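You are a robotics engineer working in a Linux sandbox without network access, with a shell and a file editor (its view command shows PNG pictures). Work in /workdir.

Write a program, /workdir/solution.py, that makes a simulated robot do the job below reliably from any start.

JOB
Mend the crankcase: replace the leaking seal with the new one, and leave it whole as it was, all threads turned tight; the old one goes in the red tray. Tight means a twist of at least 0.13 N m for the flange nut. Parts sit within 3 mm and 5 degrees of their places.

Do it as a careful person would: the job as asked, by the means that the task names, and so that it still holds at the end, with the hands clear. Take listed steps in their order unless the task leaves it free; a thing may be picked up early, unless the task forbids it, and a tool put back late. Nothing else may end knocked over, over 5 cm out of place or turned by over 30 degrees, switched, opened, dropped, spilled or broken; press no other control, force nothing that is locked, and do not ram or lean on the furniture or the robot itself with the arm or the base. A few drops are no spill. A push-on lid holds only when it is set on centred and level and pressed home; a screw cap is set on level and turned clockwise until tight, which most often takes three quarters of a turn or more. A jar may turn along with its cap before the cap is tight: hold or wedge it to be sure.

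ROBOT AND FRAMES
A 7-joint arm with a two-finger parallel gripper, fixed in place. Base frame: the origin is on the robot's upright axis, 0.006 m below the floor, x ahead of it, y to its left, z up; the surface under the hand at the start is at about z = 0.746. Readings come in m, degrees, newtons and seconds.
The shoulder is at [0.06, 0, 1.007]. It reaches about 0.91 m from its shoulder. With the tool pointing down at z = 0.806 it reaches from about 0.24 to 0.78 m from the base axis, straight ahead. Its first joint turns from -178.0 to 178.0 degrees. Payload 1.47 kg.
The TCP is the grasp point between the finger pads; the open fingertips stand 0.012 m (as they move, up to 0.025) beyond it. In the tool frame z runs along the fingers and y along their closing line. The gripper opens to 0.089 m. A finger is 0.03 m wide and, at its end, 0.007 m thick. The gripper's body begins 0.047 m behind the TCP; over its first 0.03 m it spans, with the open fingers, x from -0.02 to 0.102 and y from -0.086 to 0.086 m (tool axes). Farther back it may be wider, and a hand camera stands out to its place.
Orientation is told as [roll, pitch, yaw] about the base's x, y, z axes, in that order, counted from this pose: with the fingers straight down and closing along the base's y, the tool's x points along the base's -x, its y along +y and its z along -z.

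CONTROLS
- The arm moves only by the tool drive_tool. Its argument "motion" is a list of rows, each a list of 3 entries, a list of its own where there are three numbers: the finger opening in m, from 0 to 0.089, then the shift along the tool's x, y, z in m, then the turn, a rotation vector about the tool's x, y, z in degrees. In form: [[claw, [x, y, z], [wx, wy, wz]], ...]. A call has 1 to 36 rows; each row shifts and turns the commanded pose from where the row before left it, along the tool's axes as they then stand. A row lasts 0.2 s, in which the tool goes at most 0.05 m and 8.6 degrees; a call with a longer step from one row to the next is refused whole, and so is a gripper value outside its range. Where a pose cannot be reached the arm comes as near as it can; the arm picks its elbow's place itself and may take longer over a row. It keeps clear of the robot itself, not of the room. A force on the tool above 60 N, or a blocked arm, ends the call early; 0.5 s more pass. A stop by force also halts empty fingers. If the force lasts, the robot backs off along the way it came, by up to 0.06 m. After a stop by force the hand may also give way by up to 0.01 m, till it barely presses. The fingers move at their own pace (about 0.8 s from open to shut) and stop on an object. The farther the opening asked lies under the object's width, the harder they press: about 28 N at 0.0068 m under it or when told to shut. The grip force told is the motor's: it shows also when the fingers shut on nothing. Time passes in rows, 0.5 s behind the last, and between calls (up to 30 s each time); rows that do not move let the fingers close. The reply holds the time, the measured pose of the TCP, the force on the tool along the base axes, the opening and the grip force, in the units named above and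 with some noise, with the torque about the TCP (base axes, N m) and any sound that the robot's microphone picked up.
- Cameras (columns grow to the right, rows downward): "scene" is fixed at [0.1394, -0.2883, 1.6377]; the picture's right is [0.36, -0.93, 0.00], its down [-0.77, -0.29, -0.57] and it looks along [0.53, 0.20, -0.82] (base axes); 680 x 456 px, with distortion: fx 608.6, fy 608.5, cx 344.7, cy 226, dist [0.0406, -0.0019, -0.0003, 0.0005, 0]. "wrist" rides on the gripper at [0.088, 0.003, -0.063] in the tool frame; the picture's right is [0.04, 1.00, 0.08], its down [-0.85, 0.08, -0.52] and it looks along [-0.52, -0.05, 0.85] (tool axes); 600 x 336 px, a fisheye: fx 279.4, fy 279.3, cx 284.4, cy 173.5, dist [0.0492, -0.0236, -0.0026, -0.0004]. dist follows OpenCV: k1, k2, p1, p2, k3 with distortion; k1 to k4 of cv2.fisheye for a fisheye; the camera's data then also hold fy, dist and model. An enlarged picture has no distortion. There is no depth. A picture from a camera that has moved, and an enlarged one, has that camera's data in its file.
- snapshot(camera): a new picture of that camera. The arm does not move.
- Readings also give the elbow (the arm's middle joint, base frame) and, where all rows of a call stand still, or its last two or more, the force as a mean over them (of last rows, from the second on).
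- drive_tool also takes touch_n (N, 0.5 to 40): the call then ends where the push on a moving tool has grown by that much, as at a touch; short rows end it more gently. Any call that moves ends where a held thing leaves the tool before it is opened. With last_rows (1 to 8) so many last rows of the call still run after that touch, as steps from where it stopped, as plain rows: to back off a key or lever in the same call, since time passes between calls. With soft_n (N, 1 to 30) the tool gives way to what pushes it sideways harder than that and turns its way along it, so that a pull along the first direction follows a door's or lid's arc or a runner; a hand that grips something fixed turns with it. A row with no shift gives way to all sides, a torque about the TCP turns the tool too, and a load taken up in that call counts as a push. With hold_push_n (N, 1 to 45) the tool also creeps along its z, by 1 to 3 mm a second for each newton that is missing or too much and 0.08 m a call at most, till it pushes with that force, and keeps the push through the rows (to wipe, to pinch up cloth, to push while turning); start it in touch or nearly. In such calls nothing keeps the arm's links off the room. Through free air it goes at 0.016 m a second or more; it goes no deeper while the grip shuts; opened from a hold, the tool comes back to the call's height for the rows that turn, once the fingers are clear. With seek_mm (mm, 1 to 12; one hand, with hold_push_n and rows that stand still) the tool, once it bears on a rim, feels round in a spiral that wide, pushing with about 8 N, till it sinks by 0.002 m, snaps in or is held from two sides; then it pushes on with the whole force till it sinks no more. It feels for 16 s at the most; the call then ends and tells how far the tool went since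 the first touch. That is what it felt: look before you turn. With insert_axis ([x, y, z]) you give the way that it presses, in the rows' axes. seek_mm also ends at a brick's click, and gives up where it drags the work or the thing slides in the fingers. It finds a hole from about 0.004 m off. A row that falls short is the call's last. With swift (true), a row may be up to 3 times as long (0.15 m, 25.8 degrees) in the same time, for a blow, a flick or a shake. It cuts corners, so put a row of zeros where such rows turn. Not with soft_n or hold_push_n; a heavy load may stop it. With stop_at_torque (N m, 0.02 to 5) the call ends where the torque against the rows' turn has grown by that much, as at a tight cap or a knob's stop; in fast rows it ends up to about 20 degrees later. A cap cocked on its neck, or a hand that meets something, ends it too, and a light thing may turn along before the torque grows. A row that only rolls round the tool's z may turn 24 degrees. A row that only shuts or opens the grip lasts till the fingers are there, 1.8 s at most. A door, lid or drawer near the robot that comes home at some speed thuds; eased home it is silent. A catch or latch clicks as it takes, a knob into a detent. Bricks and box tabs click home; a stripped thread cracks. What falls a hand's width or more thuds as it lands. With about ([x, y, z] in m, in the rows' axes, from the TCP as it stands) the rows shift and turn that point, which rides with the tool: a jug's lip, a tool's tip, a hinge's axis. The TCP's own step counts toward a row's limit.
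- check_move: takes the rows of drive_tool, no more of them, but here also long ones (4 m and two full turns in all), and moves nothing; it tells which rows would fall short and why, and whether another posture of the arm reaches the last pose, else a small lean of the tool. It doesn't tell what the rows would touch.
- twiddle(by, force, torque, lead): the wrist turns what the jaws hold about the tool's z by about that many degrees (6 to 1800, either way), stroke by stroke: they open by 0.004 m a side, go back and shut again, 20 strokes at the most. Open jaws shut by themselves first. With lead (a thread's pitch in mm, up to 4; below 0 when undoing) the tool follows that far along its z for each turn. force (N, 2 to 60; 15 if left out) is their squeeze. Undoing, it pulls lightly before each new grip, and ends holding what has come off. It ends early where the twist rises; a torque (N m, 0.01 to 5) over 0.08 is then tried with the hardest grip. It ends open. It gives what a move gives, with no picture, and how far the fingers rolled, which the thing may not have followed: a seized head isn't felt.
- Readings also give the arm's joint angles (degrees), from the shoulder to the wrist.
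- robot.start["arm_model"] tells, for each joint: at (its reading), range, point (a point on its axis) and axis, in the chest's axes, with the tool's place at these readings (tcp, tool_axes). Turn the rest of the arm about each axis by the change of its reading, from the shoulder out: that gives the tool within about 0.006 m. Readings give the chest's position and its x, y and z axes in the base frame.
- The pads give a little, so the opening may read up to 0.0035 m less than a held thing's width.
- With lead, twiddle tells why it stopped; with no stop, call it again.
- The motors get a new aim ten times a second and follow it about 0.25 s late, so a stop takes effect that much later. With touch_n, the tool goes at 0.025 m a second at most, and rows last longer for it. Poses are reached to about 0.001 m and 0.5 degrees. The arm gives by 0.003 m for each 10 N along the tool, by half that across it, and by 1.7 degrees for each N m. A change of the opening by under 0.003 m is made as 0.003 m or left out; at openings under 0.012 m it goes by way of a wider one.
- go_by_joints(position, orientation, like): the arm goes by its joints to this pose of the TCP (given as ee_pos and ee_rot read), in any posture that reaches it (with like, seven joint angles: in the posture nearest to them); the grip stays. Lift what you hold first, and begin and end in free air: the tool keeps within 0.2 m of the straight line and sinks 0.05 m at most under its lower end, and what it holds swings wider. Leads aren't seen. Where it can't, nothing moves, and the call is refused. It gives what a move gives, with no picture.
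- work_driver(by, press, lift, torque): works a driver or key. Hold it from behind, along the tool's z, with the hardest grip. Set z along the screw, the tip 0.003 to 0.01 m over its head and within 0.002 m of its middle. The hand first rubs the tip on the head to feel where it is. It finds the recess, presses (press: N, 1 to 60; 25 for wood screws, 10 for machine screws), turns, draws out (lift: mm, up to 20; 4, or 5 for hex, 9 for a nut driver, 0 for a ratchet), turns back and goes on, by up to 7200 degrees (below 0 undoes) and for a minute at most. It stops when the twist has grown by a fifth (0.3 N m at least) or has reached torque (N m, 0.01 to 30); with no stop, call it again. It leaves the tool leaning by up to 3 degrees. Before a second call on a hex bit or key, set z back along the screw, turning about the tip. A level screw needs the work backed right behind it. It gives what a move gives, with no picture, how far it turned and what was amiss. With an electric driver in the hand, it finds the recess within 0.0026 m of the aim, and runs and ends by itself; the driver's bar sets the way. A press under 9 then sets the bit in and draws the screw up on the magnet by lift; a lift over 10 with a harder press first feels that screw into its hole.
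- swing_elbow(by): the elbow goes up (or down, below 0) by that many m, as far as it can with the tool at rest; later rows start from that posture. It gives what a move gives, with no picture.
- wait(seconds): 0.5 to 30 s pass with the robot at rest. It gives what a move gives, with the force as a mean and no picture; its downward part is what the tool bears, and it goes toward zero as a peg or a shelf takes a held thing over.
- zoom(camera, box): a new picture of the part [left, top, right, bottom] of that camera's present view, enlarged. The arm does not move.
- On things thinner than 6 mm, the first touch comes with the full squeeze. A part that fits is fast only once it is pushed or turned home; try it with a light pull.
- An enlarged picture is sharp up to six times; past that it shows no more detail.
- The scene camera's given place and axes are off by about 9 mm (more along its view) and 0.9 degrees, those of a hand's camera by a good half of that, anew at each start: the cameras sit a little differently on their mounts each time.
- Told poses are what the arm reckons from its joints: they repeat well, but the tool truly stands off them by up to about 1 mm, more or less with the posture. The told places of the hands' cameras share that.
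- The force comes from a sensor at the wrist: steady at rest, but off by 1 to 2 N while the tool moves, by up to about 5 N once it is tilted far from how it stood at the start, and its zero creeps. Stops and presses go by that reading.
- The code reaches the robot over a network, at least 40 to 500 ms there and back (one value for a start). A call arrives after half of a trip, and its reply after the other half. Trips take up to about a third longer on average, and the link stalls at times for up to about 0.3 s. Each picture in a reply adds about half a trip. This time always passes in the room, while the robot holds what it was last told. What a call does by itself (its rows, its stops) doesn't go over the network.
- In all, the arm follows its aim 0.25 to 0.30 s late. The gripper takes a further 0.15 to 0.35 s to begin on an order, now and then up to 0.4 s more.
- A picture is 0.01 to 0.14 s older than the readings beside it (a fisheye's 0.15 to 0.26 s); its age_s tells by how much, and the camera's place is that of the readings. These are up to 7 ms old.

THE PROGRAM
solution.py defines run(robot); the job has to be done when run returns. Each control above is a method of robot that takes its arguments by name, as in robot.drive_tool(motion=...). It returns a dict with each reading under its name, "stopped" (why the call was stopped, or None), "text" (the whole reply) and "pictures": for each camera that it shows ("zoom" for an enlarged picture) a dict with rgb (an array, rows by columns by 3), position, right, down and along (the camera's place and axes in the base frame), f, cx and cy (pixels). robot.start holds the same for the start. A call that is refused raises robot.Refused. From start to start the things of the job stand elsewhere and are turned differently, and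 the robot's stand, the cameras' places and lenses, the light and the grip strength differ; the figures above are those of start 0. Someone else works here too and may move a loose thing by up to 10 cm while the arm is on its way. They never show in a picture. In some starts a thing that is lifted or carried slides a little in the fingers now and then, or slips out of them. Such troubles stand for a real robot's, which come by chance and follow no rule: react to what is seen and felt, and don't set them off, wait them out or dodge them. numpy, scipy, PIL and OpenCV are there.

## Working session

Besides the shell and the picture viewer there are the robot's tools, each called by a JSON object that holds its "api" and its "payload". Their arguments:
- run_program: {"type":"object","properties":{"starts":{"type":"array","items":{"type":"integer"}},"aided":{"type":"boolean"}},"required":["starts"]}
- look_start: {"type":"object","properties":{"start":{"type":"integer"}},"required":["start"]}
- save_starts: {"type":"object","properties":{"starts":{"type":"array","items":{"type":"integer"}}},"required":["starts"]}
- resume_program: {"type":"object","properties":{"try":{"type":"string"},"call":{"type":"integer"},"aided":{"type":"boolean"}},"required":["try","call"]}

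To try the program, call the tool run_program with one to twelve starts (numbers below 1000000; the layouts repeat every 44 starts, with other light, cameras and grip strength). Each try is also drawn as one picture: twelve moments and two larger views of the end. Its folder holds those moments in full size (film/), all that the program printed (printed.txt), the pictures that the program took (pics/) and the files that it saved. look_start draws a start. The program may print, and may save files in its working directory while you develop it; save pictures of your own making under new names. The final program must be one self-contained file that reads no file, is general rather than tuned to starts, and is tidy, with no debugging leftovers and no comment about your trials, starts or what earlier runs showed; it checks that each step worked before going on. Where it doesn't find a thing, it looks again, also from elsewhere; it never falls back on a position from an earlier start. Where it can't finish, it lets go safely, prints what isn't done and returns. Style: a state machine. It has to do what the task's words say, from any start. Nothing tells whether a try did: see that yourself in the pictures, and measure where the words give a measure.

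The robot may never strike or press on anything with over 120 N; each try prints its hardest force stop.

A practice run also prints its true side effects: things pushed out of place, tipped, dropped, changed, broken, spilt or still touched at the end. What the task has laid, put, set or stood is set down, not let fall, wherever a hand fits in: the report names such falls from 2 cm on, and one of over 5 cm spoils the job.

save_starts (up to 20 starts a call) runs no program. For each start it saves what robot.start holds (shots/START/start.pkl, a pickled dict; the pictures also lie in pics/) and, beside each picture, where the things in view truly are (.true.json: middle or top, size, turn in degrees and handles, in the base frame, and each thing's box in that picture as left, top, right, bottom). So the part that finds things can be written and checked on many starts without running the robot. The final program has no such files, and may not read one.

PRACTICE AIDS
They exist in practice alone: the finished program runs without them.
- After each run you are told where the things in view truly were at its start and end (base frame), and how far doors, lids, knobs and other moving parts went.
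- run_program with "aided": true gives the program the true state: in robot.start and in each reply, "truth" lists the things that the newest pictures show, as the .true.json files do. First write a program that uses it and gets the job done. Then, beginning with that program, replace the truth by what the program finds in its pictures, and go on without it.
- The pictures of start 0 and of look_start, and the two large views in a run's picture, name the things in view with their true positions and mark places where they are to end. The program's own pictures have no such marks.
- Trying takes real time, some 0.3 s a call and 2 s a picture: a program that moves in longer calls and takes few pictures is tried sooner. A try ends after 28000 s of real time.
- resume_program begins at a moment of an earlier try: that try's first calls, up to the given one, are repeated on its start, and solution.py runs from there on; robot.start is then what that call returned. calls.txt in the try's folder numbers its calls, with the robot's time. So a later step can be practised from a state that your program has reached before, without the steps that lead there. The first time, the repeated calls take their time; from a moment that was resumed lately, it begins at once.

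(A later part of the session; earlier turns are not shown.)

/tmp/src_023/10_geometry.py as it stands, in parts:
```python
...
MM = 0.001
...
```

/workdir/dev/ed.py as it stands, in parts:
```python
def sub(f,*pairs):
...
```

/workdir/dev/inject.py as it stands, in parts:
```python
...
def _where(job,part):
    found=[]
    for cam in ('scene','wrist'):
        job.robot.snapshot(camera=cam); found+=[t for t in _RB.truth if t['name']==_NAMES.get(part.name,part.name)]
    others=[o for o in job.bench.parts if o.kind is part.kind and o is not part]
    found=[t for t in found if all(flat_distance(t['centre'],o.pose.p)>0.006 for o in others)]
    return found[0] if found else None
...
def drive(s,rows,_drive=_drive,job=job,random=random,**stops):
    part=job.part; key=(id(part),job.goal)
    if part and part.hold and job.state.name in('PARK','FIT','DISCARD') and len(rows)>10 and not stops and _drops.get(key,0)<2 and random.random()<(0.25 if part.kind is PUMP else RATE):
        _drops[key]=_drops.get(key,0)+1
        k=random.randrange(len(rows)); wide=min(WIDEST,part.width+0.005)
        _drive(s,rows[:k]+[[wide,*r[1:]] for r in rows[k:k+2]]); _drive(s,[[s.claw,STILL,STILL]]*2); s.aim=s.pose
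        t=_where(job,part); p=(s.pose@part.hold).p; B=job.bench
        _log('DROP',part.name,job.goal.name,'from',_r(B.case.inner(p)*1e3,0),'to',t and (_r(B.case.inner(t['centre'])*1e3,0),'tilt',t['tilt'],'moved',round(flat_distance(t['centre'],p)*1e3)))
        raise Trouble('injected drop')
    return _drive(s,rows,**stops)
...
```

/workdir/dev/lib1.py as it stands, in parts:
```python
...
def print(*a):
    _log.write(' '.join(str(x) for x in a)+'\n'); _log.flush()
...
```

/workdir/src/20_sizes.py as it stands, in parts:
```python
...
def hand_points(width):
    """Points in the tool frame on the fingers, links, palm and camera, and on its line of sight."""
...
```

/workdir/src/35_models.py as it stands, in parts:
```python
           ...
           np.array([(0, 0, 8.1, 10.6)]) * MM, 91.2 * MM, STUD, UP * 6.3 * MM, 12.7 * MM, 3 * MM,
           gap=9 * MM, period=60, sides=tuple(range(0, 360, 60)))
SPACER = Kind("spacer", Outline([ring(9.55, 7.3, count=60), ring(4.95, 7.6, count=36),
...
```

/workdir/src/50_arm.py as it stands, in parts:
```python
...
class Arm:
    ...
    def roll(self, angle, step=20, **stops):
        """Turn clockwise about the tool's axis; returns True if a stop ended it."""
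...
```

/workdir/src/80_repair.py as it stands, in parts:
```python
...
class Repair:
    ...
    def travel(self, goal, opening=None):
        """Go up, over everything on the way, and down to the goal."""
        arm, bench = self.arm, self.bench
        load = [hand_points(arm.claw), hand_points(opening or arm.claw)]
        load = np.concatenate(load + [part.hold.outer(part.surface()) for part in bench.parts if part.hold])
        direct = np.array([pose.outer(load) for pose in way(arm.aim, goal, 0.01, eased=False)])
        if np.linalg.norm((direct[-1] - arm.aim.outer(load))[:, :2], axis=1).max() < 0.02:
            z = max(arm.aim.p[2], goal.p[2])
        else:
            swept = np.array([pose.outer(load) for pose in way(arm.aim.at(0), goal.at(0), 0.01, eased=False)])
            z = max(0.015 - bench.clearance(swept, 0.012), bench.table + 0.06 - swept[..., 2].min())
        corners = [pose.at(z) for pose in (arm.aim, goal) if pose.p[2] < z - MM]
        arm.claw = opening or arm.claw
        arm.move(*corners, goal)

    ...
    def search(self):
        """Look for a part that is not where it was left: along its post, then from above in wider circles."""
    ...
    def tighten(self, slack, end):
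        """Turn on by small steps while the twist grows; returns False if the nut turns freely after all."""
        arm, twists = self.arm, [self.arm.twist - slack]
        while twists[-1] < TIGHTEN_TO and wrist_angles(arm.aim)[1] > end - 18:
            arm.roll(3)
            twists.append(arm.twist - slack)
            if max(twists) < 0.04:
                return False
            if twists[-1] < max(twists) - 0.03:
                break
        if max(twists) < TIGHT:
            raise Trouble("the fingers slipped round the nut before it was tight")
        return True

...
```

```bash
cd /workdir && cat dev/lg.sh; dev/lg.sh 029_start100 151 162; echo; dev/lg.sh 029_start103 78 84; echo; dev/lg.sh 029_start103 204 212; echo;  dev/lg.sh 029_start103 337 344; echo; dev/lg.sh 029_start93 222 229;  echo; dev/lg.sh 029_start93 315 322
```

```text
#!/bin/bash
# lg.sh run [from-call] [to-call] : compact log
awk -v a=${2:-0} -v b=${3:-99999} '/^  #/{n=substr($1,2)+0} n>=a&&n<=b' /workdir/runs/$1/log.txt | grep -v 'zoom wrist' | sed -E 's/stopped in row/row/; s/: the (force on the tool changed|torque)[^H]*//; s/ j \[[^]]*\]//; s/drive //; s/, /,/g; s/ real [0-9]+//; s/ \([0-9.]+s\)//; s/ +$//; s/  +/ /g' | cut -c1-190
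 match spacer score [0.85] guess [629.7,-183.0,814.5] -> ([629.3,-182.9,814.5],-5.9,0) true [629.0,-184.0] foot 0.814 tilt 0 yaw -96.0
STATE LIFT spacer PARK call 151 t 691.8
 #152 t695 5 {'touch': 12} [629.5,-182.9,864.4] [0.2,-0.2,174.5] F [-0.3,-0.3,-0.3] T 0.0 w 18.9 20.2
STATE PARK spacer PARK call 152 t 694.7
 #153 t698 10 [618.3,-322.4,872.2] [0.2,-0.2,174.5] F [-0.1,-0.4,-0.1] T -0.01 w 18.9 20.2
 #154 t702 11 [408.8,-311.0,832.4] [0.0,-0.1,174.1] F [-0.5,-0.7,-0.1] T 0.01 w 18.9 20.1
 #155 t703 12 [328.2,-212.9,818.3] [0.0,-0.2,165.4] F [-0.4,-1.0,0.3] T 0.01 w 10.7 0.0 STOP row 5: the held thing left the tool; the commanded pose is now the measured one
TROUBLE the part slipped out of the fingers
STATE RECOVER spacer PARK call 155 t 703.4
 #156 t705 2 [328.4,-212.9,818.5] [-0.1,-0.3,165.4] F [-0.3,-0.6,-0.1] T 0.0 w 30.7 0.1
 #157 t707 3 [328.4,-212.9,818.5] [-0.1,-0.3,165.4] F [-0.2,-0.5,0.1] T 0.0 w 30.7 0.2
STATE SEARCH spacer PARK call 157 t 707.0
 #158 t712 13 [289.8,-174.2,919.0] [0.0,20.0,141.7] F [-0.8,0.0,-0.4] T 0.01 w 88.8 0.1
 anywhere spacer [(0.93,[358.0,-250.0,732.0])] true [357.0,-250.0] foot 0.732 tilt 0 yaw -127.0
 #160 t718 17 [357.3,-250.3,788.1] [0.1,0.1,180.0] F [-0.1,-0.3,0.1] T 0.01 w 30.3 0.2
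 match spacer score [0.9] guess [357.5,-250.1,732.2] -> ([357.5,-249.7,732.2],0.0,0) true [357.0,-250.0] foot 0.732 tilt 0 yaw -127.0
STATE LOCATE spacer PARK call 161 t 718.4
 #162 t721 3 [357.4,-250.3,788.2] [0.1,0.2,180.0] F [-0.4,-0.6,0.0] T 0.01 w 30.3 0.1

 #78 t291 11 [439.7,-295.7,842.2] [-0.1,-0.1,168.9] F [0.3,-0.5,-0.1] T 0.0 w 12.0 23.0
 #79 t297 26 [446.5,-119.6,788.6] [-0.1,-0.1,-128.0] F [0.0,0.0,0.1] T 0.0 w 12.0 22.7
 held nut score [0.86] d ([-0.0,0.01,-0.42],[0.1,0.1,-5.6]) [446.5,-119.2,761.2] true [446.0,-119.0] foot 0.761 tilt 0 yaw 142.0
 #81 t300 16 {'touch': 3.5} [446.4,-119.8,777.1] [-0.1,-0.1,-127.5] F [0.7,0.0,0.4] T 0.0 w 3.9 0.0 STOP row 7: the held thing left the tool; the commanded pose is now the measured one
TROUBLE the part slipped out of the fingers
STATE RECOVER nut PARK call 81 t 300.1
 #82 t301 2 [446.4,-119.8,777.0] [-0.1,-0.1,-127.5] F [0.1,0.0,0.4] T 0.01 w 21.2 0.0
 #83 t303 3 [446.5,-119.6,801.6] [-0.1,-0.1,-127.5] F [0.2,0.0,0.0] T 0.0 w 21.2 0.1
STATE SEARCH nut PARK call 83 t 302.6
 #84 t308 22 [382.1,-100.8,921.9] [0.0,19.8,162.7] F [0.1,-0.8,-0.4] T 0.05 w 88.8 0.1

 #204 t785 5 {'touch': 7} [574.7,-169.4,916.9] [0.1,0.1,78.6] F [-0.4,0.2,0.6] T 0.0 w 86.7 0.1
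 #205 t786 2 [574.7,-169.1,916.9] [0.0,0.1,78.6] F [-1.1,0.3,2.8] T 0.1 w 60.7 27.9
 match pump score [0.79] guess [586.8,-171.5,812.8] -> ([586.7,-171.4,812.8],-11.7,0) true [607.0,-176.0] foot 0.812 tilt 0 yaw -101.0
STATE LIFT pump PARK call 206 t 786.5
 #207 t789 14 {'touch': 40} [575.2,-169.5,960.7] [0.1,0.1,78.6] F [0.2,0.1,0.3] T -0.02 w 48.8 0.0 STOP row 10: the held thing left the tool; the commanded pose is now the measured one
TROUBLE the part slipped out of the fingers
STATE RECOVER pump PARK call 207 t 789.2
 #208 t791 2 [574.7,-169.4,960.5] [0.1,0.1,78.6] F [-0.2,-0.1,0.3] T -0.01 w 86.7 0.0
 #209 t792 3 [575.0,-169.2,980.4] [0.1,0.1,78.6] F [-0.2,0.1,0.5] T 0.0 w 86.7 0.0
STATE SEARCH pump PARK call 209 t 792.2
 #210 t794 6 [586.9,-171.0,1012.4] [0.1,0.1,78.6] F [0.0,0.4,0.5] T 0.0 w 86.7 0.0
 on_post pump [0.87] [-0.2,-0.7,-1.0] true [607.0,-176.0] foot 0.812 tilt 0 yaw -101.0
STATE LOCATE pump PARK call 211 t 794.1
 #212 t797 11 [574.6,-169.4,936.2] [0.1,0.1,78.6] F [0.0,-0.1,0.7] T 0.0 w 86.7 0.1

 #337 t1058 7 {'touch': 7} [410.7,-17.6,768.6] [-0.1,0.0,-74.8] F [0.0,-0.1,0.7] T 0.01 w 29.9 0.0
 #338 t1060 2 [410.6,-17.6,768.5] [-0.1,0.0,-74.8] F [0.2,0.0,1.0] T 0.01 w 17.7 19.0
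 match spacer score [0.82] guess [410.3,-17.4,742.5] -> ([410.5,-17.4,742.5],105.2,0) true [411.0,-17.0] foot 0.742 tilt 0 yaw -112.0
STATE LIFT spacer FIT call 339 t 1059.9
 #340 t1062 3 [410.8,-17.3,780.5] [-0.1,0.0,-74.8] F [0.3,0.1,0.4] T 0.0 w 17.7 19.5
STATE FIT spacer FIT call 340 t 1061.5
 #341 t1063 16 [411.3,-16.9,881.9] [0.0,0.0,-74.8] F [0.2,-0.2,0.4] T 0.0 w 9.9 0.0 STOP row 5: the held thing left the tool; the commanded pose is now the measured one
TROUBLE the part slipped out of the fingers
STATE RECOVER spacer FIT call 341 t 1062.9
 #342 t1065 2 [411.2,-17.1,881.6] [-0.1,0.0,-74.8] F [0.3,0.0,0.2] T -0.01 w 29.9 0.0
 #343 t1066 3 [411.3,-17.1,881.6] [-0.1,0.0,-74.8] F [0.5,-0.2,0.1] T -0.01 w 29.9 0.1
STATE SEARCH spacer FIT call 343 t 1065.9
 #344 t1069 12 [461.7,-61.8,918.8] [0.0,19.7,-42.8] F [0.4,0.2,0.3] T 0.02 w 88.8 0.0

 #222 t785 14 {'touch': 7} [650.2,-29.6,839.6] [0.3,0.0,-176.8] F [-0.5,-0.1,-0.1] T 0.0 w 51.1 0.2
 #223 t787 2 [650.2,-29.8,840.4] [0.1,0.0,-176.7] F [-1.1,0.4,2.5] T 0.0 w 38.8 22.2
 match leaking seal score [0.69] guess [649.8,-30.0,811.4] -> ([649.6,-30.0,811.4],3.1,0) true [649.0,-30.0] foot 0.812 tilt 0 yaw -87.0
STATE LIFT leaking seal DISCARD call 224 t 787.0
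 #225 t789 14 {'touch': 40} [649.6,-29.3,875.1] [0.0,0.0,-176.8] F [-0.2,0.1,-0.6] T 0.0 w 30.1 0.0 STOP row 8: the held thing left the tool; the commanded pose is now the measured one HEARD
TROUBLE the part slipped out of the fingers
STATE RECOVER leaking seal DISCARD call 225 t 789.2
 #226 t791 2 [649.6,-29.5,875.2] [0.0,0.0,-176.8] F [-0.1,0.1,-0.7] T -0.01 w 51.1 0.1
 #227 t792 4 [649.5,-29.6,906.0] [0.0,0.1,-176.8] F [-0.4,0.0,-0.3] T 0.0 w 51.1 0.0
STATE SEARCH leaking seal DISCARD call 227 t 792.1
 #228 t794 5 [649.8,-29.8,925.5] [0.0,0.0,-176.8] F [-0.4,0.1,-0.3] T 0.0 w 51.1 0.0
 on_post leaking seal [0.89] [0.8,-0.4,2.0] true [649.0,-30.0] foot 0.813 tilt 0 yaw -86.0
STATE LOCATE leaking seal DISCARD call 229 t 793.7

 #315 t977 7 {'touch': 7} [426.6,-124.8,765.1] [0.0,0.1,75.3] F [-0.6,0.1,0.1] T -0.01 w 30.8 0.0
 #316 t979 2 [426.5,-124.7,764.8] [0.0,0.0,75.3] F [-0.7,0.1,0.1] T 0.0 w 18.5 16.8
 match spacer score [0.79] guess [426.5,-125.0,738.8] -> ([426.4,-125.0,738.8],-104.9,0) true [427.0,-125.0] foot 0.738 tilt 0 yaw -74.0
STATE LIFT spacer FIT call 317 t 979.3
 #318 t981 3 [426.3,-125.0,777.0] [0.0,0.1,75.3] F [-0.6,0.2,-0.1] T -0.01 w 18.5 16.7
STATE FIT spacer FIT call 318 t 980.8
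 #319 t984 16 [560.3,-111.9,879.4] [0.1,-0.1,66.6] F [-0.8,0.1,-0.1] T -0.02 w 10.5 0.0 STOP row 10: the held thing left the tool; the commanded pose is now the measured one HEARD thud
TROUBLE the part slipped out of the fingers
STATE RECOVER spacer FIT call 319 t 983.5
 #320 t985 2 [560.1,-111.9,879.2] [0.1,-0.2,66.5] F [-0.9,0.3,-0.2] T -0.01 w 31.1 0.1
 #321 t986 3 [560.1,-111.9,879.3] [0.1,-0.2,66.5] F [-0.7,0.3,-0.1] T -0.01 w 31.1 0.0
STATE SEARCH spacer FIT call 321 t 986.0
 #322 t992 25 [506.9,-91.5,919.0] [0.2,19.8,167.2] F [-0.5,0.2,-0.3] T -0.02 w 88.9 0.0
```

```bash
cd /workdir && dev/lg.sh 029_start74 248 266; echo; dev/lg.sh 029_start92 400 432 | cut -c1-150
```

```text
 #248 t815 3 [332.8,205.7,801.8] [0.0,0.2,-105.0] F [0.4,-0.2,0.7] T 0.0 w 50.4 0.0
 #249 t817 7 {'touch': 7} [333.1,205.5,771.1] [-0.1,-0.3,-105.0] F [0.4,-0.4,0.2] T 0.01 w 50.4 0.1
 #250 t819 2 [333.1,205.0,771.5] [-0.1,-0.3,-105.0] F [0.5,-0.1,0.4] T 0.02 w 35.5 2.6
 match new seal score [0.92] guess [332.6,205.4,741.8] -> ([333.0,204.2,741.8],74.9,0) true [333.0,204.0] foot 0.743 tilt 0 yaw 45.0
STATE LIFT new seal FIT call 251 t 819.4
 #252 t820 3 [333.1,205.6,783.0] [0.0,-0.2,-105.3] F [0.4,-0.6,0.4] T 0.0 w 37.2 0.1 STOP row 3: the held thing left the tool; the commanded pose is now the measured one
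TROUBLE the part slipped out of the fingers
STATE RECOVER new seal FIT call 252 t 820.5
STATE PARK new seal FIT call 252 t 820.5
 #253 t822 5 [333.1,205.8,789.3] [0.0,-0.2,-104.8] F [0.2,-0.3,0.3] T 0.0 w 34.8 0.0
 held new seal score [0.59] d ([-0.7,-0.41,14.65],[-1.8,10.4,-0.1]) [333.6,206.5,745.5] true [334.0,203.0] foot 0.743 tilt 0 yaw 46.0
 #255 t827 14 [336.2,211.4,803.7] [-1.9,-10.6,-105.0] F [-0.1,-0.5,0.6] T -0.01 w 34.8 0.1
 held new seal score [0.37] d None None true [334.0,203.0] foot 0.743 tilt 0 yaw 46.0
TROUBLE the new seal is no longer seen in the fingers
STATE RECOVER new seal FIT call 256 t 826.8
 #257 t829 2 [336.1,211.4,803.7] [-1.9,-10.6,-105.0] F [-0.2,-0.6,0.4] T 0.0 w 50.9 0.1
 #258 t830 3 [336.1,211.3,805.3] [-1.9,-10.6,-105.0] F [0.0,-0.5,0.5] T 0.0 w 50.9 0.0
STATE SEARCH new seal FIT call 258 t 830.4
 #259 t834 17 [280.7,176.4,922.1] [0.1,19.8,-143.1] F [0.5,0.6,-0.3] T 0.0 w 88.8 0.0
 anywhere new seal [(0.98,[334.0,204.0,742.0])] true [334.0,203.0] foot 0.743 tilt 0 yaw 46.0
 #261 t840 17 [334.1,203.8,801.6] [0.0,0.0,-179.9] F [0.0,-0.5,0.4] T 0.01 w 50.9 0.0
 match new seal score [0.93] guess [334.4,203.8,741.8] -> ([333.3,203.7,741.8],0.0,0) true [334.0,203.0] foot 0.743 tilt 0 yaw 46.0
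STATE LOCATE new seal FIT call 262 t 840.3
 #263 t842 3 [334.2,203.8,801.7] [0.0,0.0,-179.9] F [-0.1,-0.4,0.3] T 0.01 w 50.9 0.1
 match new seal score [0.92] guess [334.4,203.8,741.8] -> ([333.2,203.9,741.8],0.0,0) true [334.0,203.0] foot 0.743 tilt 0 yaw 46.0
STATE GRIP new seal FIT call 264 t 842.3
 #265 t844 3 [333.4,203.9,801.6] [0.0,0.0,-179.9] F [0.1,-0.3,0.3] T 0.0 w 50.9 0.0
 #266 t846 7 {'touch': 7} [333.2,204.0,771.3] [0.0,0.0,-179.9] F [0.4,-0.1,0.4] T 0.0 w 50.9 0.0

 #400 t1313 12 {'stop_': 0.06} [504.9,-213.9,858.3] [-0.1,-0.1,22.8] F [-0.2,0.5,-0.8] T 0.02 w 12.9 21.5
 #401 t1314 2 [504.9,-213.9,858.3] [-0.1,-0.1,22.8] F [-0.3,-0.1,-0.9] T 0.02 w 21.8 0.0
 #402 t1316 3 [504.9,-213.9,858.3] [-0.1,-0.1,22.8] F [-0.4,0.0,-0.7] T 0.02 w 21.8 0.0
 #403 t1317 3 [504.9,-214.9,858.2] [0.0,0.0,82.9] F [-0.3,0.1,-1.0] T 0.03 w 21.8 0.1
 #404 t1319 2 [505.3,-214.7,858.2] [-0.1,0.0,82.8] F [-0.1,0.1,-0.8] T 0.03 w 12.9 21.7
 #405 t1322 12 {'stop_': 0.06} [504.5,-214.1,858.1] [0.0,0.0,22.9] F [-2.2,2.4,0.1] T 0.03 w 12.9 21.6
 #406 t1324 2 [505.2,-215.0,857.8] [0.0,0.0,22.9] F [-0.2,0.0,-0.9] T 0.03 w 21.8 0.0
 #407 t1325 3 [505.2,-215.0,857.8] [0.0,0.0,22.9] F [-0.4,0.2,-0.7] T 0.02 w 21.8 0.0
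 #408 t1327 3 [504.6,-214.1,858.0] [0.1,0.1,83.2] F [-0.5,0.2,-0.8] T 0.03 w 21.8 0.1
 #409 t1329 2 [504.9,-214.1,858.1] [0.0,0.1,82.8] F [-0.4,0.1,-0.8] T 0.01 w 12.9 21.6
 #410 t1332 12 {'stop_': 0.06} [504.4,-213.8,857.8] [0.0,0.1,22.8] F [-0.6,-0.2,-0.8] T 0.03 w 12.9 21.7
 #411 t1334 2 [504.4,-213.8,857.8] [0.0,0.1,22.8] F [-0.4,-0.1,-0.8] T 0.03 w 21.8 0.1
 #412 t1335 3 [504.5,-213.8,857.8] [0.0,0.1,22.8] F [-0.3,-0.2,-1.1] T 0.03 w 21.8 0.0
 #413 t1337 3 [505.2,-213.3,857.8] [0.0,0.1,83.1] F [-0.3,0.1,-0.9] T 0.04 w 21.8 0.0
 #414 t1339 2 [505.1,-214.2,858.0] [0.0,0.2,82.9] F [-0.3,0.0,-0.9] T 0.02 w 12.9 21.5
 #415 t1340 12 {'stop_': 0.06} [505.0,-214.2,857.9] [0.0,0.1,75.5] F [-0.2,-0.2,-0.6] T -0.03 w 12.9 21.3 STOP row 3
 #416 t1341 1 [505.0,-214.2,857.9] [0.0,0.1,72.8] F [-0.7,-0.3,-1.0] T 0.14 w 12.9 21.0
 #417 t1342 1 [504.9,-214.2,857.9] [0.0,0.1,70.0] F [-0.6,-0.4,-0.8] T 0.18 w 12.9 20.8
 #418 t1343 1 [504.9,-214.2,857.9] [-0.1,0.1,66.8] F [-0.5,0.3,-0.9] T 0.13 w 12.9 21.6
TROUBLE the fingers slipped round the nut before it was tight
STATE RECOVER nut FIT call 418 t 1342.9
 #419 t1344 2 [504.9,-214.2,857.9] [-0.1,0.1,66.7] F [-0.6,0.1,-1.1] T 0.02 w 22.6 0.1
 #420 t1346 3 [505.0,-214.2,877.8] [-0.1,0.1,66.7] F [-0.3,0.3,-1.0] T 0.03 w 22.6 0.1
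STATE LOCATE nut FIT call 420 t 1345.8
 #421 t1348 9 [505.6,-213.2,876.6] [-0.1,0.1,53.2] F [-0.5,0.1,-0.6] T 0.03 w 22.6 0.1
 match nut score [0.89] guess [505.5,-213.5,830.1] -> ([504.6,-214.6,830.1],-108.4,0) true [505.0,-213.0] foot 0.828 tilt 0 yaw -82.0
STATE SCREW nut FIT call 422 t 1348.4
 #423 t1352 10 [504.8,-214.5,877.5] [-0.2,0.1,71.4] F [-0.2,0.0,-0.7] T 0.04 w 22.6 0.0
 #424 t1353 4 {'touch': 7} [504.9,-214.6,857.2] [-0.1,0.1,71.4] F [-0.2,-0.1,-0.8] T 0.04 w 22.6 0.0
 #425 t1355 2 [505.0,-214.7,857.3] [0.2,-0.2,71.2] F [0.4,-0.3,-0.7] T -0.03 w 13.3 22.3
 #426 t1356 10 {'stop_': 0.06} [505.1,-214.4,857.3] [0.3,-0.1,67.1] F [-0.4,-0.5,-0.9] T 0.01 w 12.9 21.1 STOP row 3
 #427 t1357 1 [505.2,-214.2,857.3] [0.2,-0.1,64.7] F [-0.5,0.0,-0.8] T 0.23 w 12.9 21.5
 #428 t1359 2 [505.2,-214.2,857.3] [0.2,-0.1,64.1] F [-0.3,-0.1,-0.6] T 0.04 w 22.6 0.1
 #429 t1360 3 [505.6,-214.8,876.8] [0.2,-0.1,64.1] F [-0.4,0.0,-0.7] T 0.03 w 22.6 0.0
STATE LOCATE nut FIT call 429 t 1360.0
 #430 t1362 9 [505.5,-213.3,875.7] [0.2,-0.1,53.0] F [-0.4,-0.1,-1.0] T 0.02 w 22.6 0.1
 match nut score [0.91] guess [505.5,-213.5,828.9] -> ([505.2,-214.0,828.9],-112.9,0) true [505.0,-213.0] foot 0.828 tilt 0 yaw -84.0
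STATE NEXT_STEP nut FIT call 431 t 1362.5
STATE LOCATE nut FIT call 431 t 1362.5
 #432 t1371 36 [445.3,-83.5,944.4] [-0.1,0.0,-121.7] F [-0.4,-0.2,-0.7] T 0.03 w 22.6 0.0
```

```bash
cd /workdir && cat > dev/tq.py <<'E'
"""tq.py batch: per tightening: readings of the last calls (T, width) and the idle torque around"""
import sys,glob,re,numpy as np
for run in sorted(glob.glob(f'/workdir/runs/{sys.argv[1]}*')):
    st='';S=[]
    for l in open(run+'/log.txt'):
        if l.startswith('STATE'):
            st=l.split()[1]
            if st=='SCREW': S.append([])
        if st=='SCREW' and (m:=re.search(r'#(\d+) .*\] \[(\S+), (\S+), (\S+)\] F .* T (\S+) w (\S+) (\S+)',l)): S[-1].append((int(m[1]),float(m[4]),float(m[5]),float(m[7])))
    for s in S:
        idle=[t for _,_,t,g in s[-14:] if g<2]; k=max(i for i,x in enumerate(s[:-2]) if x[3]<2)
        sh=[x for x in s[k+1:] if x[3]>2]
        print(run.split('_')[-1],s[-1][0],'idle %.3f sd %.3f'%(np.mean(idle),np.std(idle)),'peak %.3f'%(max(x[2] for x in sh)-np.mean(idle)),'grip',sh[0][3],[(round(x[1]),x[2]) for x in sh])
E
python3 dev/tq.py 029; ls runs/029_start100 runs/029_start100/pics | head -20; ls runs/029_start100/pics | tail -4
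```

```text
start100 415 idle -0.007 sd 0.005 peak 0.157 grip 18.3 [(84, 0.01), (50, -0.07), (47, 0.09), (44, 0.13), (42, 0.12), (38, 0.15), (36, 0.14), (33, 0.14), (29, 0.12), (26, 0.12), (24, 0.06)]
start100 478 idle -0.004 sd 0.005 peak 0.194 grip 23.0 [(-36, -0.01), (-67, -0.05), (-70, 0.09), (-73, 0.1), (-76, 0.15), (-79, 0.15), (-82, 0.19)]
start100 545 idle -0.005 sd 0.005 peak 0.195 grip 23.0 [(-156, 0.01), (171, -0.07), (168, 0.11), (165, 0.12), (163, 0.15), (159, 0.19)]
start101 444 idle 0.012 sd 0.004 peak 0.218 grip 21.5 [(58, 0.01), (51, -0.01), (48, 0.15), (45, 0.13), (42, 0.19), (40, 0.23)]
start101 520 idle 0.014 sd 0.005 peak 0.186 grip 21.5 [(-62, -0.02), (-66, -0.03), (-69, 0.15), (-72, 0.17), (-75, 0.2)]
start101 593 idle 0.000 sd 0.000 peak 0.230 grip 21.0 [(178, 0.01), (171, -0.06), (168, 0.12), (166, 0.17), (163, 0.23)]
start102 445 idle 0.008 sd 0.004 peak 0.212 grip 17.6 [(93, 0.0), (39, -0.02), (36, 0.08), (33, 0.1), (30, 0.12), (27, 0.14), (24, 0.17), (21, 0.22)]
start102 510 idle 0.007 sd 0.005 peak 0.193 grip 18.0 [(-27, 0.0), (-82, -0.01), (-85, 0.09), (-88, 0.12), (-90, 0.14), (-93, 0.2)]
start102 580 idle 0.013 sd 0.005 peak 0.197 grip 18.0 [(-147, 0.01), (158, -0.04), (156, 0.13), (153, 0.13), (149, 0.19), (147, 0.21)]
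start103 466 idle 0.013 sd 0.005 peak 0.157 grip 22.4 [(79, 0.0), (68, -0.05), (66, 0.12), (63, 0.11), (60, 0.13), (56, 0.15), (54, 0.17), (51, 0.15), (48, 0.15), (45, 0.15), (42, 0.12)]
start103 536 idle 0.014 sd 0.005 peak 0.176 grip 23.6 [(-41, 0.03), (-51, -0.06), (-54, 0.1), (-57, 0.12), (-59, 0.16), (-62, 0.19), (-66, 0.19), (-68, 0.19), (-72, 0.15)]
start103 615 idle 0.008 sd 0.007 peak 0.182 grip 23.2 [(-161, 0.01), (-170, -0.03), (-172, 0.08), (-176, 0.12), (-179, 0.14), (179, 0.19)]
start74 443 idle 0.024 sd 0.008 peak 0.206 grip 22.4 [(104, 0.02), (86, -0.03), (84, 0.1), (81, 0.11), (78, 0.17), (75, 0.14), (72, 0.18), (69, 0.23)]
start74 515 idle 0.016 sd 0.005 peak 0.164 grip 18.2 [(-16, 0.03), (-34, 0.03), (-37, 0.14), (-40, 0.16), (-43, 0.17), (-46, 0.18), (-49, 0.14)]
start74 589 idle 0.008 sd 0.004 peak 0.172 grip 18.0 [(-136, 0.01), (-155, 0.05), (-158, 0.09), (-161, 0.13), (-164, 0.13), (-167, 0.18), (-170, 0.14)]
start82 423 idle 0.020 sd 0.000 peak 0.270 grip 21.9 [(78, 0.03), (19, -0.04), (16, 0.09), (13, 0.18), (10, 0.2), (7, 0.18), (4, 0.19), (1, 0.29)]
start82 487 idle 0.020 sd 0.000 peak 0.220 grip 22.0 [(-43, 0.01), (-92, -0.04), (-95, 0.13), (-98, 0.15), (-101, 0.2), (-104, 0.24)]
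start82 548 idle 0.017 sd 0.005 peak 0.213 grip 21.8 [(-163, 0.03), (140, -0.03), (137, 0.12), (134, 0.14), (132, 0.17), (129, 0.23)]
start92 418 idle 0.030 sd 0.006 peak 0.150 grip 21.5 [(83, 0.02), (76, -0.03), (73, 0.14), (70, 0.18), (67, 0.13)]
start92 429 idle 0.037 sd 0.004 peak 0.193 grip 22.3 [(71, -0.03), (67, 0.01), (65, 0.23)]
start92 499 idle 0.036 sd 0.008 peak 0.204 grip 21.5 [(-37, 0.03), (-94, -0.02), (-97, 0.09), (-100, 0.15), (-103, 0.16), (-106, 0.19), (-109, 0.22), (-111, 0.21), (-114, 0.24)]
start92 571 idle 0.023 sd 0.009 peak 0.187 grip 21.0 [(-157, 0.04), (-163, 0.08), (-166, 0.13), (-169, 0.12), (-172, 0.18), (-175, 0.21)]
start93 436 idle -0.008 sd 0.004 peak 0.208 grip 22.8 [(93, 0.0), (57, 0.0), (54, 0.04), (51, 0.09), (48, 0.13), (45, 0.12), (42, 0.2)]
start93 497 idle -0.005 sd 0.005 peak 0.205 grip 22.7 [(-27, 0.0), (-61, 0.02), (-64, 0.1), (-67, 0.13), (-70, 0.15), (-73, 0.2)]
start93 562 idle -0.010 sd 0.006 peak 0.210 grip 22.7 [(-147, 0.0), (176, -0.08), (173, 0.1), (170, 0.13), (167, 0.14), (164, 0.13), (161, 0.2)]
start94 418 idle -0.032 sd 0.007 peak 0.212 grip 23.1 [(95, -0.03), (50, -0.1), (48, 0.08), (45, 0.13), (42, 0.12), (39, 0.18)]
start94 480 idle -0.022 sd 0.004 peak 0.192 grip 22.9 [(-27, -0.03), (-68, -0.03), (-71, 0.07), (-74, 0.09), (-77, 0.12), (-80, 0.17)]
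start94 563 idle -0.014 sd 0.005 peak 0.204 grip 22.6 [(-145, -0.02), (174, -0.07), (171, 0.05), (168, 0.08), (165, 0.11), (162, 0.15), (159, 0.19)]
start95 434 idle 0.000 sd 0.000 peak 0.230 grip 21.9 [(55, 0.01), (50, -0.03), (47, 0.06), (44, 0.13), (41, 0.1), (38, 0.15), (35, 0.23)]
start95 497 idle 0.005 sd 0.005 peak 0.225 grip 21.4 [(-65, -0.01), (-70, -0.02), (-73, 0.13), (-76, 0.14), (-78, 0.15), (-81, 0.23)]
start95 566 idle 0.022 sd 0.004 peak 0.208 grip 21.7 [(175, 0.04), (169, -0.01), (166, 0.09), (163, 0.15), (160, 0.18), (158, 0.17), (155, 0.23)]
start97 411 idle -0.006 sd 0.005 peak 0.206 grip 23.2 [(92, -0.01), (70, -0.08), (67, 0.12), (64, 0.11), (61, 0.2)]
start97 478 idle -0.010 sd 0.000 peak 0.220 grip 23.4 [(-28, -0.01), (-50, 0.01), (-53, 0.11), (-56, 0.14), (-59, 0.17), (-62, 0.16), (-65, 0.21)]
start97 566 idle -0.015 sd 0.005 peak 0.225 grip 18.2 [(-148, -0.03), (-169, -0.07), (-172, 0.09), (-175, 0.09), (-178, 0.14), (179, 0.21)]
start99 396 idle 0.032 sd 0.007 peak 0.178 grip 22.6 [(104, 0.03), (97, 0.02), (95, 0.13), (91, 0.14), (88, 0.19), (86, 0.21)]
start99 463 idle 0.038 sd 0.004 peak 0.192 grip 22.3 [(-16, 0.05), (-76, 0.1), (-79, 0.11), (-82, 0.13), (-84, 0.18), (-88, 0.2), (-91, 0.22), (-93, 0.23)]
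start99 530 idle 0.046 sd 0.005 peak 0.154 grip 17.2 [(-136, 0.06), (-149, -0.02), (-152, 0.17), (-154, 0.2), (-157, 0.18), (-160, 0.2), (-163, 0.17)]
runs/029_start100:
calls.txt
film
film.png
log.txt
pics
printed.txt
solution.py
st
states.pkl

runs/029_start100/pics:
000_scene.json
000_scene.png
000_wrist.json
000_wrist.png
001_wrist.json
001_wrist.png
002_wrist.json
002_wrist.png
557_zoom.json
557_zoom.png
606_zoom.json
606_zoom.png
```

```bash
cd /workdir && ls runs | head -30 | tr '\n' ' '; grep -n "shut\|def grip\|def stroke" dev/lib1.py | head; for r in runs/00[5-9]* runs/01*; do echo $r $(grep -ohE "w (0\.01[123][0-9]*|1[123]\.[0-9]) (gf )?[0-9.]+" $r/log.txt 2>/dev/null | awk '{print int($NF)}' | sort -n | uniq -c | tail -4 | tr '\n' ';'); done; grep -h -m3 "w 12\." runs/011_start1/log.txt | cut -c1-200
```

```text
002_start1 005_start10 006_start0 007_start1 008_start1 008_start2 008_start3 009_start1 009_start8 010_start1 011_start1 011_start8 012_start1 013_start1 014_start1 015_start1 016_start1 017_start1 017_start8 018_start1 018_start8 019_start0 019_start1 019_start20 019_start8 020_start1 021_start1 022_start20 022_start44 022_start46 35:    def grip(s,claw,tag='',n=1):
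runs/005_start10
runs/006_start0
runs/007_start1 2 0; 1 17; 1 28;
runs/008_start1
runs/008_start2
runs/008_start3
runs/009_start1 1 17; 1 20; 3 21; 6 22;
runs/009_start8 4 20; 7 21; 1 23;
runs/010_start1
runs/011_start1 1 20; 10 21; 22 22;
runs/011_start8 1 19; 13 20; 15 21; 1 22;
runs/012_start1
runs/013_start1 2 20; 1 21;
runs/014_start1 28 23; 12 24; 12 25; 3 26;
runs/015_start1
runs/016_start1
runs/017_start1
runs/017_start8
runs/018_start1
runs/018_start8 1 19; 16 20; 12 21;
runs/019_start0
runs/019_start1 4 21; 25 22; 16 23; 2 24;
runs/019_start20 28 20; 17 21;
runs/019_start8 2 18; 3 19; 24 20; 19 21;
```

```bash
cd /workdir && grep -n "w 1[123]\.\|w 0.01" runs/007_start1/log.txt | cut -c1-220; grep -n "grip(" runs/007_start1/solution.py | head; echo; grep -n "grip(\|claw" runs/014_start1/solution.py | tail -12 | cut -c1-200; tail -45 runs/014_start1/log.txt | cut -c1-170
```

```text
18:touch t 46.3 [0.5158, -0.4596, 0.7589] [0.4, -0.1, 168.8] F [0.1, 0.2, 0.9] T [0.02, 0.04, 0.01] w 0.0121 0.3 stop stopped in row 14: the force on the tool changed by as much as was asked; the commanded pose now lies 
19:wait t 47.5 [0.5158, -0.4597, 0.7589] [0.4, -0.1, 168.8] F [0.0, -0.1, 0.1] T [0.03, 0.01, 0.0] w 0.0121 0.0 stop None J [-44.9, 48.9, -0.3, 80.0, -0.2, 50.9, -33.8]
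20:   w 0.012 tip 0.023900000000000032
30:grip t 64.0 [0.65, -0.1968, 0.8521] [-0.2, -0.2, 168.6] F [-2.1, -0.8, 0.5] T [0.05, 0.08, 0.02] w 0.0124 17.2 stop None J [-21.2, 36.1, 3.5, 85.6, -2.2, 58.6, -5.9]
31:twiddle -60 t 70.4 [0.6502, -0.1968, 0.8524] [-0.1, -0.1, -131.3] F [0.4, -0.2, 0.0] T [0.02, 0.07, 0.0] w 0.0196 0.0 stop None J [-27.4, 36.6, 11.8, 85.6, -8.3, 58.9, -62.3]
34:twiddle -120 t 91.8 [0.6506, -0.1967, 0.8528] [-0.4, 0.0, -131.0] F [0.3, -0.2, -0.1] T [0.02, 0.04, -0.01] w 0.0196 0.0 stop None J [-26.6, 36.6, 10.7, 85.2, -7.3, 59.2, -63.2]
37:twiddle -360 t 129.5 [0.6508, -0.1967, 0.8544] [-0.5, -0.3, -130.8] F [0.5, -0.1, 0.0] T [0.01, 0.08, 0.0] w 0.0196 0.0 stop None J [-24.7, 36.5, 8.3, 84.8, -5.8, 59.7, -64.2]
40:twiddle -360 t 164.5 [0.6506, -0.1966, 0.8562] [-0.6, -0.7, -130.5] F [0.4, -0.1, -0.1] T [0.02, 0.06, 0.0] w 0.0196 0.1 stop None J [-23.5, 36.5, 7.0, 84.3, -5.2, 60.2, -64.7]
43:twiddle -720 t 227.1 [0.651, -0.1962, 0.8589] [-1.0, -0.8, -130.1] F [0.5, -0.5, 0.2] T [0.08, 0.08, 0.0] w 0.0196 0.0 stop None J [-22.7, 36.7, 6.0, 83.4, -4.5, 61.3, -65.6]
46:twiddle -720 t 246.6 [0.6505, -0.1964, 0.8661] [-0.7, 1.1, -29.9] F [0.5, -0.3, -0.1] T [0.04, 0.08, -0.01] w 0.0124 28.2 stop it has come off its thread and is still held J [-35.7, 38.3, 23.8, 82.8, -16.8, 63.6, -158
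30:    def grip(s,claw,tag='grip',n=1):
80:        A.grip(w,tag='')
91:    A.grip(0.008); E.wrist(n)

22:    def move(s,p,R=None,claw=None,step=0.04,ang=8.,tag='',**kw):
24:        if claw is not None: s.claw=claw
27:        rows=[[s.claw,((s.cR@Rot.from_rotvec(w*i/n).as_matrix()).T@dp/n).tolist(),np.degrees(w/n).tolist()] for i in range(n)]
35:    def grip(s,claw,tag='',n=1):
36:        s.claw=claw
37:        return s.take(s.r.drive_tool(motion=[[claw,Z,Z]]*n),tag)
40:        rep=s.take(s.r.drive_tool(motion=[[s.claw,Z,[0,0,a/n]]]*n,**kw),tag)
92:            A.grip(0.003); a=0
97:            A.grip(0.021); A.z(A.cp[2]-0.0001); A.roll(-a)
100:        for w in (0.045,0.042,0.039,0.036): A.grip(w,'grip %.3f'%w)
103:        A.grip(0.03,'hard')
109:        A.grip(0.052); A.z(H-0.03); A.wait(); show(E.wrist(c,60,'new on'),'new seal'); E.scene(c,38,'new on'); A.z(H)
tight 5 t 903.9 [0.6511, -0.1966, 0.8511] [0.2, -0.2, 171.3] F [-1.5, -1.5, 1.2] T [-0.05, 0.12, 0.22] w 0.0131 25.1 j7 -11.2 []
tight 5 t 904.7 [0.651, -0.1968, 0.8511] [0.1, 0.3, 167.6] F [1.2, -2.4, 0.6] T [-0.12, 0.0, 0.21] w 0.0137 25.7 j7 -8.0 []
tight 5 t 905.5 [0.6509, -0.1968, 0.8511] [0.1, 0.3, 163.5] F [-0.7, -3.1, 0.3] T [-0.07, 0.01, 0.23] w 0.014 26.2 j7 -4.1 []
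tight 5 t 906.4 [0.6508, -0.1968, 0.8511] [0.0, 0.0, 159.3] F [-0.7, -2.5, 0.9] T [-0.06, 0.08, 0.2] w 0.014 26.5 j7 -0.4 []
tight 5 t 907.2 [0.651, -0.1969, 0.8511] [0.2, 0.1, 155.1] F [1.7, -3.0, 0.7] T [-0.09, 0.06, 0.19] w 0.014 26.0 j7 3.7 []
tight 5 t 908.0 [0.6508, -0.1968, 0.8511] [0.2, -0.2, 151.3] F [-0.9, -2.6, 0.7] T [-0.09, 0.08, 0.17] w 0.014 26.6 j7 7.2 []
tight 5 t 908.8 [0.651, -0.1969, 0.8511] [0.3, 0.0, 147.0] F [-0.4, -2.5, 0.5] T [-0.11, 0.02, 0.13] w 0.014 26.4 j7 11.3 []
tight 5 t 909.7 [0.651, -0.1969, 0.851] [0.3, 0.1, 143.1] F [-0.4, -2.8, 0.7] T [-0.09, 0.07, 0.1] w 0.014 26.5 j7 14.9 []
tight 5 t 910.5 [0.6509, -0.197, 0.851] [-0.1, 0.0, 139.1] F [-0.8, -2.8, 0.6] T [-0.03, 0.0, 0.04] w 0.0137 25.2 j7 18.3 []
hold t 911.5 [0.6509, -0.197, 0.851] [0.0, 0.0, 139.0] F [-0.3, -2.6, 0.5] T [-0.03, 0.04, 0.01] w 0.0137 25.7 j7 18.4 ['mean force: [-0.38, -2.63, 0.65]']
   truth flange nut [([0.651, -0.196, 0.829], -28.0, 0), ([0.382, -0.246, 0.74], 140.0, 0)]
tight 6 t 917.2 [0.6509, -0.1965, 0.8513] [0.2, 0.0, -164.7] F [0.7, -0.5, 1.0] T [-0.04, 0.05, 0.04] w 0.0137 24.1 j7 -33.5 []
tight 6 t 918.0 [0.6511, -0.1965, 0.8513] [0.2, 0.0, -168.9] F [0.8, -0.7, 0.9] T [-0.01, 0.05, 0.03] w 0.0131 23.8 j7 -29.6 []
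tight 6 t 918.8 [0.6509, -0.1966, 0.8513] [0.1, 0.0, -173.1] F [-0.4, 0.2, 0.8] T [-0.05, 0.0, -0.02] w 0.0128 23.4 j7 -25.7 []
tight 6 t 919.7 [0.6509, -0.1966, 0.8513] [0.1, 0.0, -176.9] F [0.4, 0.0, 0.9] T [-0.03, 0.11, 0.0] w 0.0124 22.7 j7 -22.3 []
tight 6 t 920.5 [0.6509, -0.1966, 0.8513] [0.3, 0.1, 179.3] F [1.8, -1.6, 0.7] T [-0.08, 0.03, 0.23] w 0.0124 21.9 j7 -18.6 []
tight 6 t 921.3 [0.651, -0.1967, 0.8513] [0.1, 0.0, 175.5] F [1.4, -1.2, 0.7] T [-0.03, 0.05, 0.25] w 0.0128 22.9 j7 -15.2 []
tight 6 t 922.1 [0.6506, -0.1967, 0.8513] [0.2, 0.1, 171.5] F [2.1, -2.1, 0.7] T [-0.11, 0.06, 0.26] w 0.0131 24.0 j7 -11.5 []
tight 6 t 923.0 [0.651, -0.1968, 0.8513] [0.3, 0.0, 167.3] F [-1.1, -1.6, 1.1] T [-0.08, 0.14, 0.2] w 0.0137 24.7 j7 -7.5 []
tight 6 t 923.8 [0.6509, -0.1969, 0.8513] [0.2, -0.1, 163.4] F [1.1, -2.9, 0.6] T [-0.09, 0.05, 0.22] w 0.0137 25.4 j7 -4.0 []
tight 6 t 924.6 [0.6507, -0.1968, 0.8513] [0.3, 0.0, 159.6] F [1.4, -2.3, 0.6] T [-0.11, 0.02, 0.18] w 0.014 26.1 j7 -0.4 []
tight 6 t 925.6 [0.6508, -0.197, 0.8513] [0.1, 0.0, 155.0] F [2.2, -3.2, 0.6] T [-0.13, -0.09, 0.07] w 0.014 26.5 j7 3.7 []
tight 6 t 926.5 [0.651, -0.197, 0.8513] [0.3, 0.1, 151.4] F [-0.3, -3.0, 0.6] T [-0.14, 0.05, 0.17] w 0.014 26.2 j7 7.2 []
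tight 6 t 927.3 [0.6508, -0.197, 0.8513] [0.2, -0.2, 147.3] F [-1.1, -2.3, 0.6] T [-0.1, 0.07, 0.13] w 0.014 26.5 j7 10.9 []
tight 6 t 928.1 [0.6507, -0.197, 0.8513] [0.1, 0.1, 143.1] F [-0.1, -3.2, 0.8] T [-0.11, 0.04, 0.11] w 0.014 26.5 j7 14.8 []
tight 6 t 928.9 [0.6506, -0.1969, 0.8513] [0.2, 0.1, 139.2] F [-0.3, -2.6, 0.7] T [-0.1, 0.02, 0.06] w 0.014 25.9 j7 18.4 []
hold t 930.0 [0.6506, -0.1969, 0.8513] [0.2, 0.1, 139.1] F [-0.4, -2.3, 0.6] T [-0.11, 0.05, 0.06] w 0.014 25.8 j7 18.5 ['mean force: [-0.5, -2.61, 0.68]']
   truth flange nut [([0.651, -0.196, 0.829], -29.0, 0), ([0.382, -0.246, 0.74], 140.0, 0)]
tight 7 t 935.6 [0.6514, -0.1965, 0.8516] [-0.1, 0.0, -164.8] F [1.2, -0.8, 0.5] T [-0.11, -0.04, 0.05] w 0.0137 24.8 j7 -33.6 []
tight 7 t 936.5 [0.6516, -0.1965, 0.8515] [-0.1, 0.1, -168.7] F [0.4, -0.4, 0.9] T [-0.07, 0.01, 0.02] w 0.0131 23.7 j7 -29.9 []
tight 7 t 937.3 [0.6512, -0.1966, 0.8515] [0.1, 0.2, -173.2] F [2.1, -1.8, 0.7] T [-0.07, 0.02, -0.01] w 0.0128 22.7 j7 -25.8 []
tight 7 t 938.1 [0.6512, -0.1966, 0.8515] [0.1, 0.2, -176.8] F [0.9, -0.8, 0.7] T [-0.07, -0.01, -0.03] w 0.0124 22.9 j7 -22.4 []
tight 7 t 938.9 [0.651, -0.1966, 0.8515] [0.2, 0.2, 179.3] F [1.3, -2.0, 0.6] T [-0.08, 0.06, 0.17] w 0.0124 22.7 j7 -18.7 []
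tight 7 t 939.8 [0.651, -0.1967, 0.8515] [0.1, 0.1, 175.4] F [2.6, -2.3, 0.6] T [-0.13, 0.02, 0.25] w 0.0128 22.6 j7 -15.2 []
tight 7 t 940.6 [0.6505, -0.1967, 0.8516] [0.2, 0.2, 171.4] F [1.6, -2.1, 0.5] T [-0.08, 0.0, 0.25] w 0.0131 23.6 j7 -11.4 []
tight 7 t 941.4 [0.6509, -0.1969, 0.8516] [0.0, -0.1, 167.4] F [0.1, -2.5, 0.7] T [-0.1, -0.01, 0.2] w 0.0137 24.3 j7 -7.7 []
tight 7 t 942.2 [0.6507, -0.1968, 0.8516] [0.2, -0.1, 163.3] F [-0.7, -2.7, 0.6] T [-0.1, -0.03, 0.21] w 0.0137 24.6 j7 -3.8 []
tight 7 t 943.0 [0.6508, -0.1969, 0.8516] [0.1, 0.3, 159.3] F [0.4, -2.4, 0.6] T [-0.15, 0.01, 0.21] w 0.014 26.0 j7 -0.2 []
tight 7 t 943.9 [0.6506, -0.1969, 0.8516] [0.0, 0.1, 155.4] F [-0.2, -2.4, 0.6] T [-0.12, 0.07, 0.17] w 0.014 25.6 j7 3.4 []
tight 7 t 944.7 [0.6507, -0.1968, 0.8516] [0.3, 0.1, 151.0] F [0.0, -2.9, 0.7] T [-0.06, 0.02, 0.16] w 0.014 25.7 j7 7.6 []
tight 7 t 945.5 [0.6508, -0.1969, 0.8516] [0.3, 0.0, 147.0] F [0.5, -2.8, 0.5] T [-0.09, 0.02, 0.13] w 0.014 26.2 j7 11.3 []
tight 7 t 946.4 [0.6507, -0.1969, 0.8516] [0.3, 0.2, 143.1] F [-0.4, -2.8, 0.7] T [-0.07, 0.03, 0.08] w 0.014 26.0 j7 14.9 []
tight 7 t 947.2 [0.6505, -0.197, 0.8516] [0.0, 0.3, 139.2] F [0.4, -3.0, 0.5] T [-0.11, 0.05, 0.07] w 0.014 25.1 j7 18.4 []
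hold t 948.2 [0.6505, -0.197, 0.8516] [-0.1, 0.3, 139.1] F [-0.5, -2.8, 0.6] T [-0.15, -0.03, 0.01] w 0.014 25.4 j7 18.4 ['mean force: [-0.21, -2.72, 0.68]']
   truth flange nut [([0.651, -0.196, 0.829], -30.0, 0), ([0.382, -0.246, 0.74], 140.0, 0)]
```

```bash
cd /workdir && python3 - <<'E'
import sys; sys.path.insert(0,'dev')
from ed import sub
sub('35_models.py','gap=9 * MM, period=60,','gap=9 * MM, squeeze=14 * MM, period=60,')
sub('80_repair.py','load = [hand_points(arm.claw), hand_points(opening or arm.claw)]','load = [hand_points(arm.width), hand_points(opening or arm.width)]',
'            arm.roll(3)\n','            arm.roll(2)\n')
E
sed -i 's/_drops.get(key,0)<2/_drops.get(key,0)<1/; s/(0.25 if part.kind is PUMP else RATE)/(0.7 if part.proper is NUT else RATE)/; s/o.kind is part.kind/o.proper is part.proper/' dev/inject.py
python3 dev/build.py dev "False" "" "" "_G['RATE']=0.3
$(cat dev/inject.py)"
```

```text
(no output)
```

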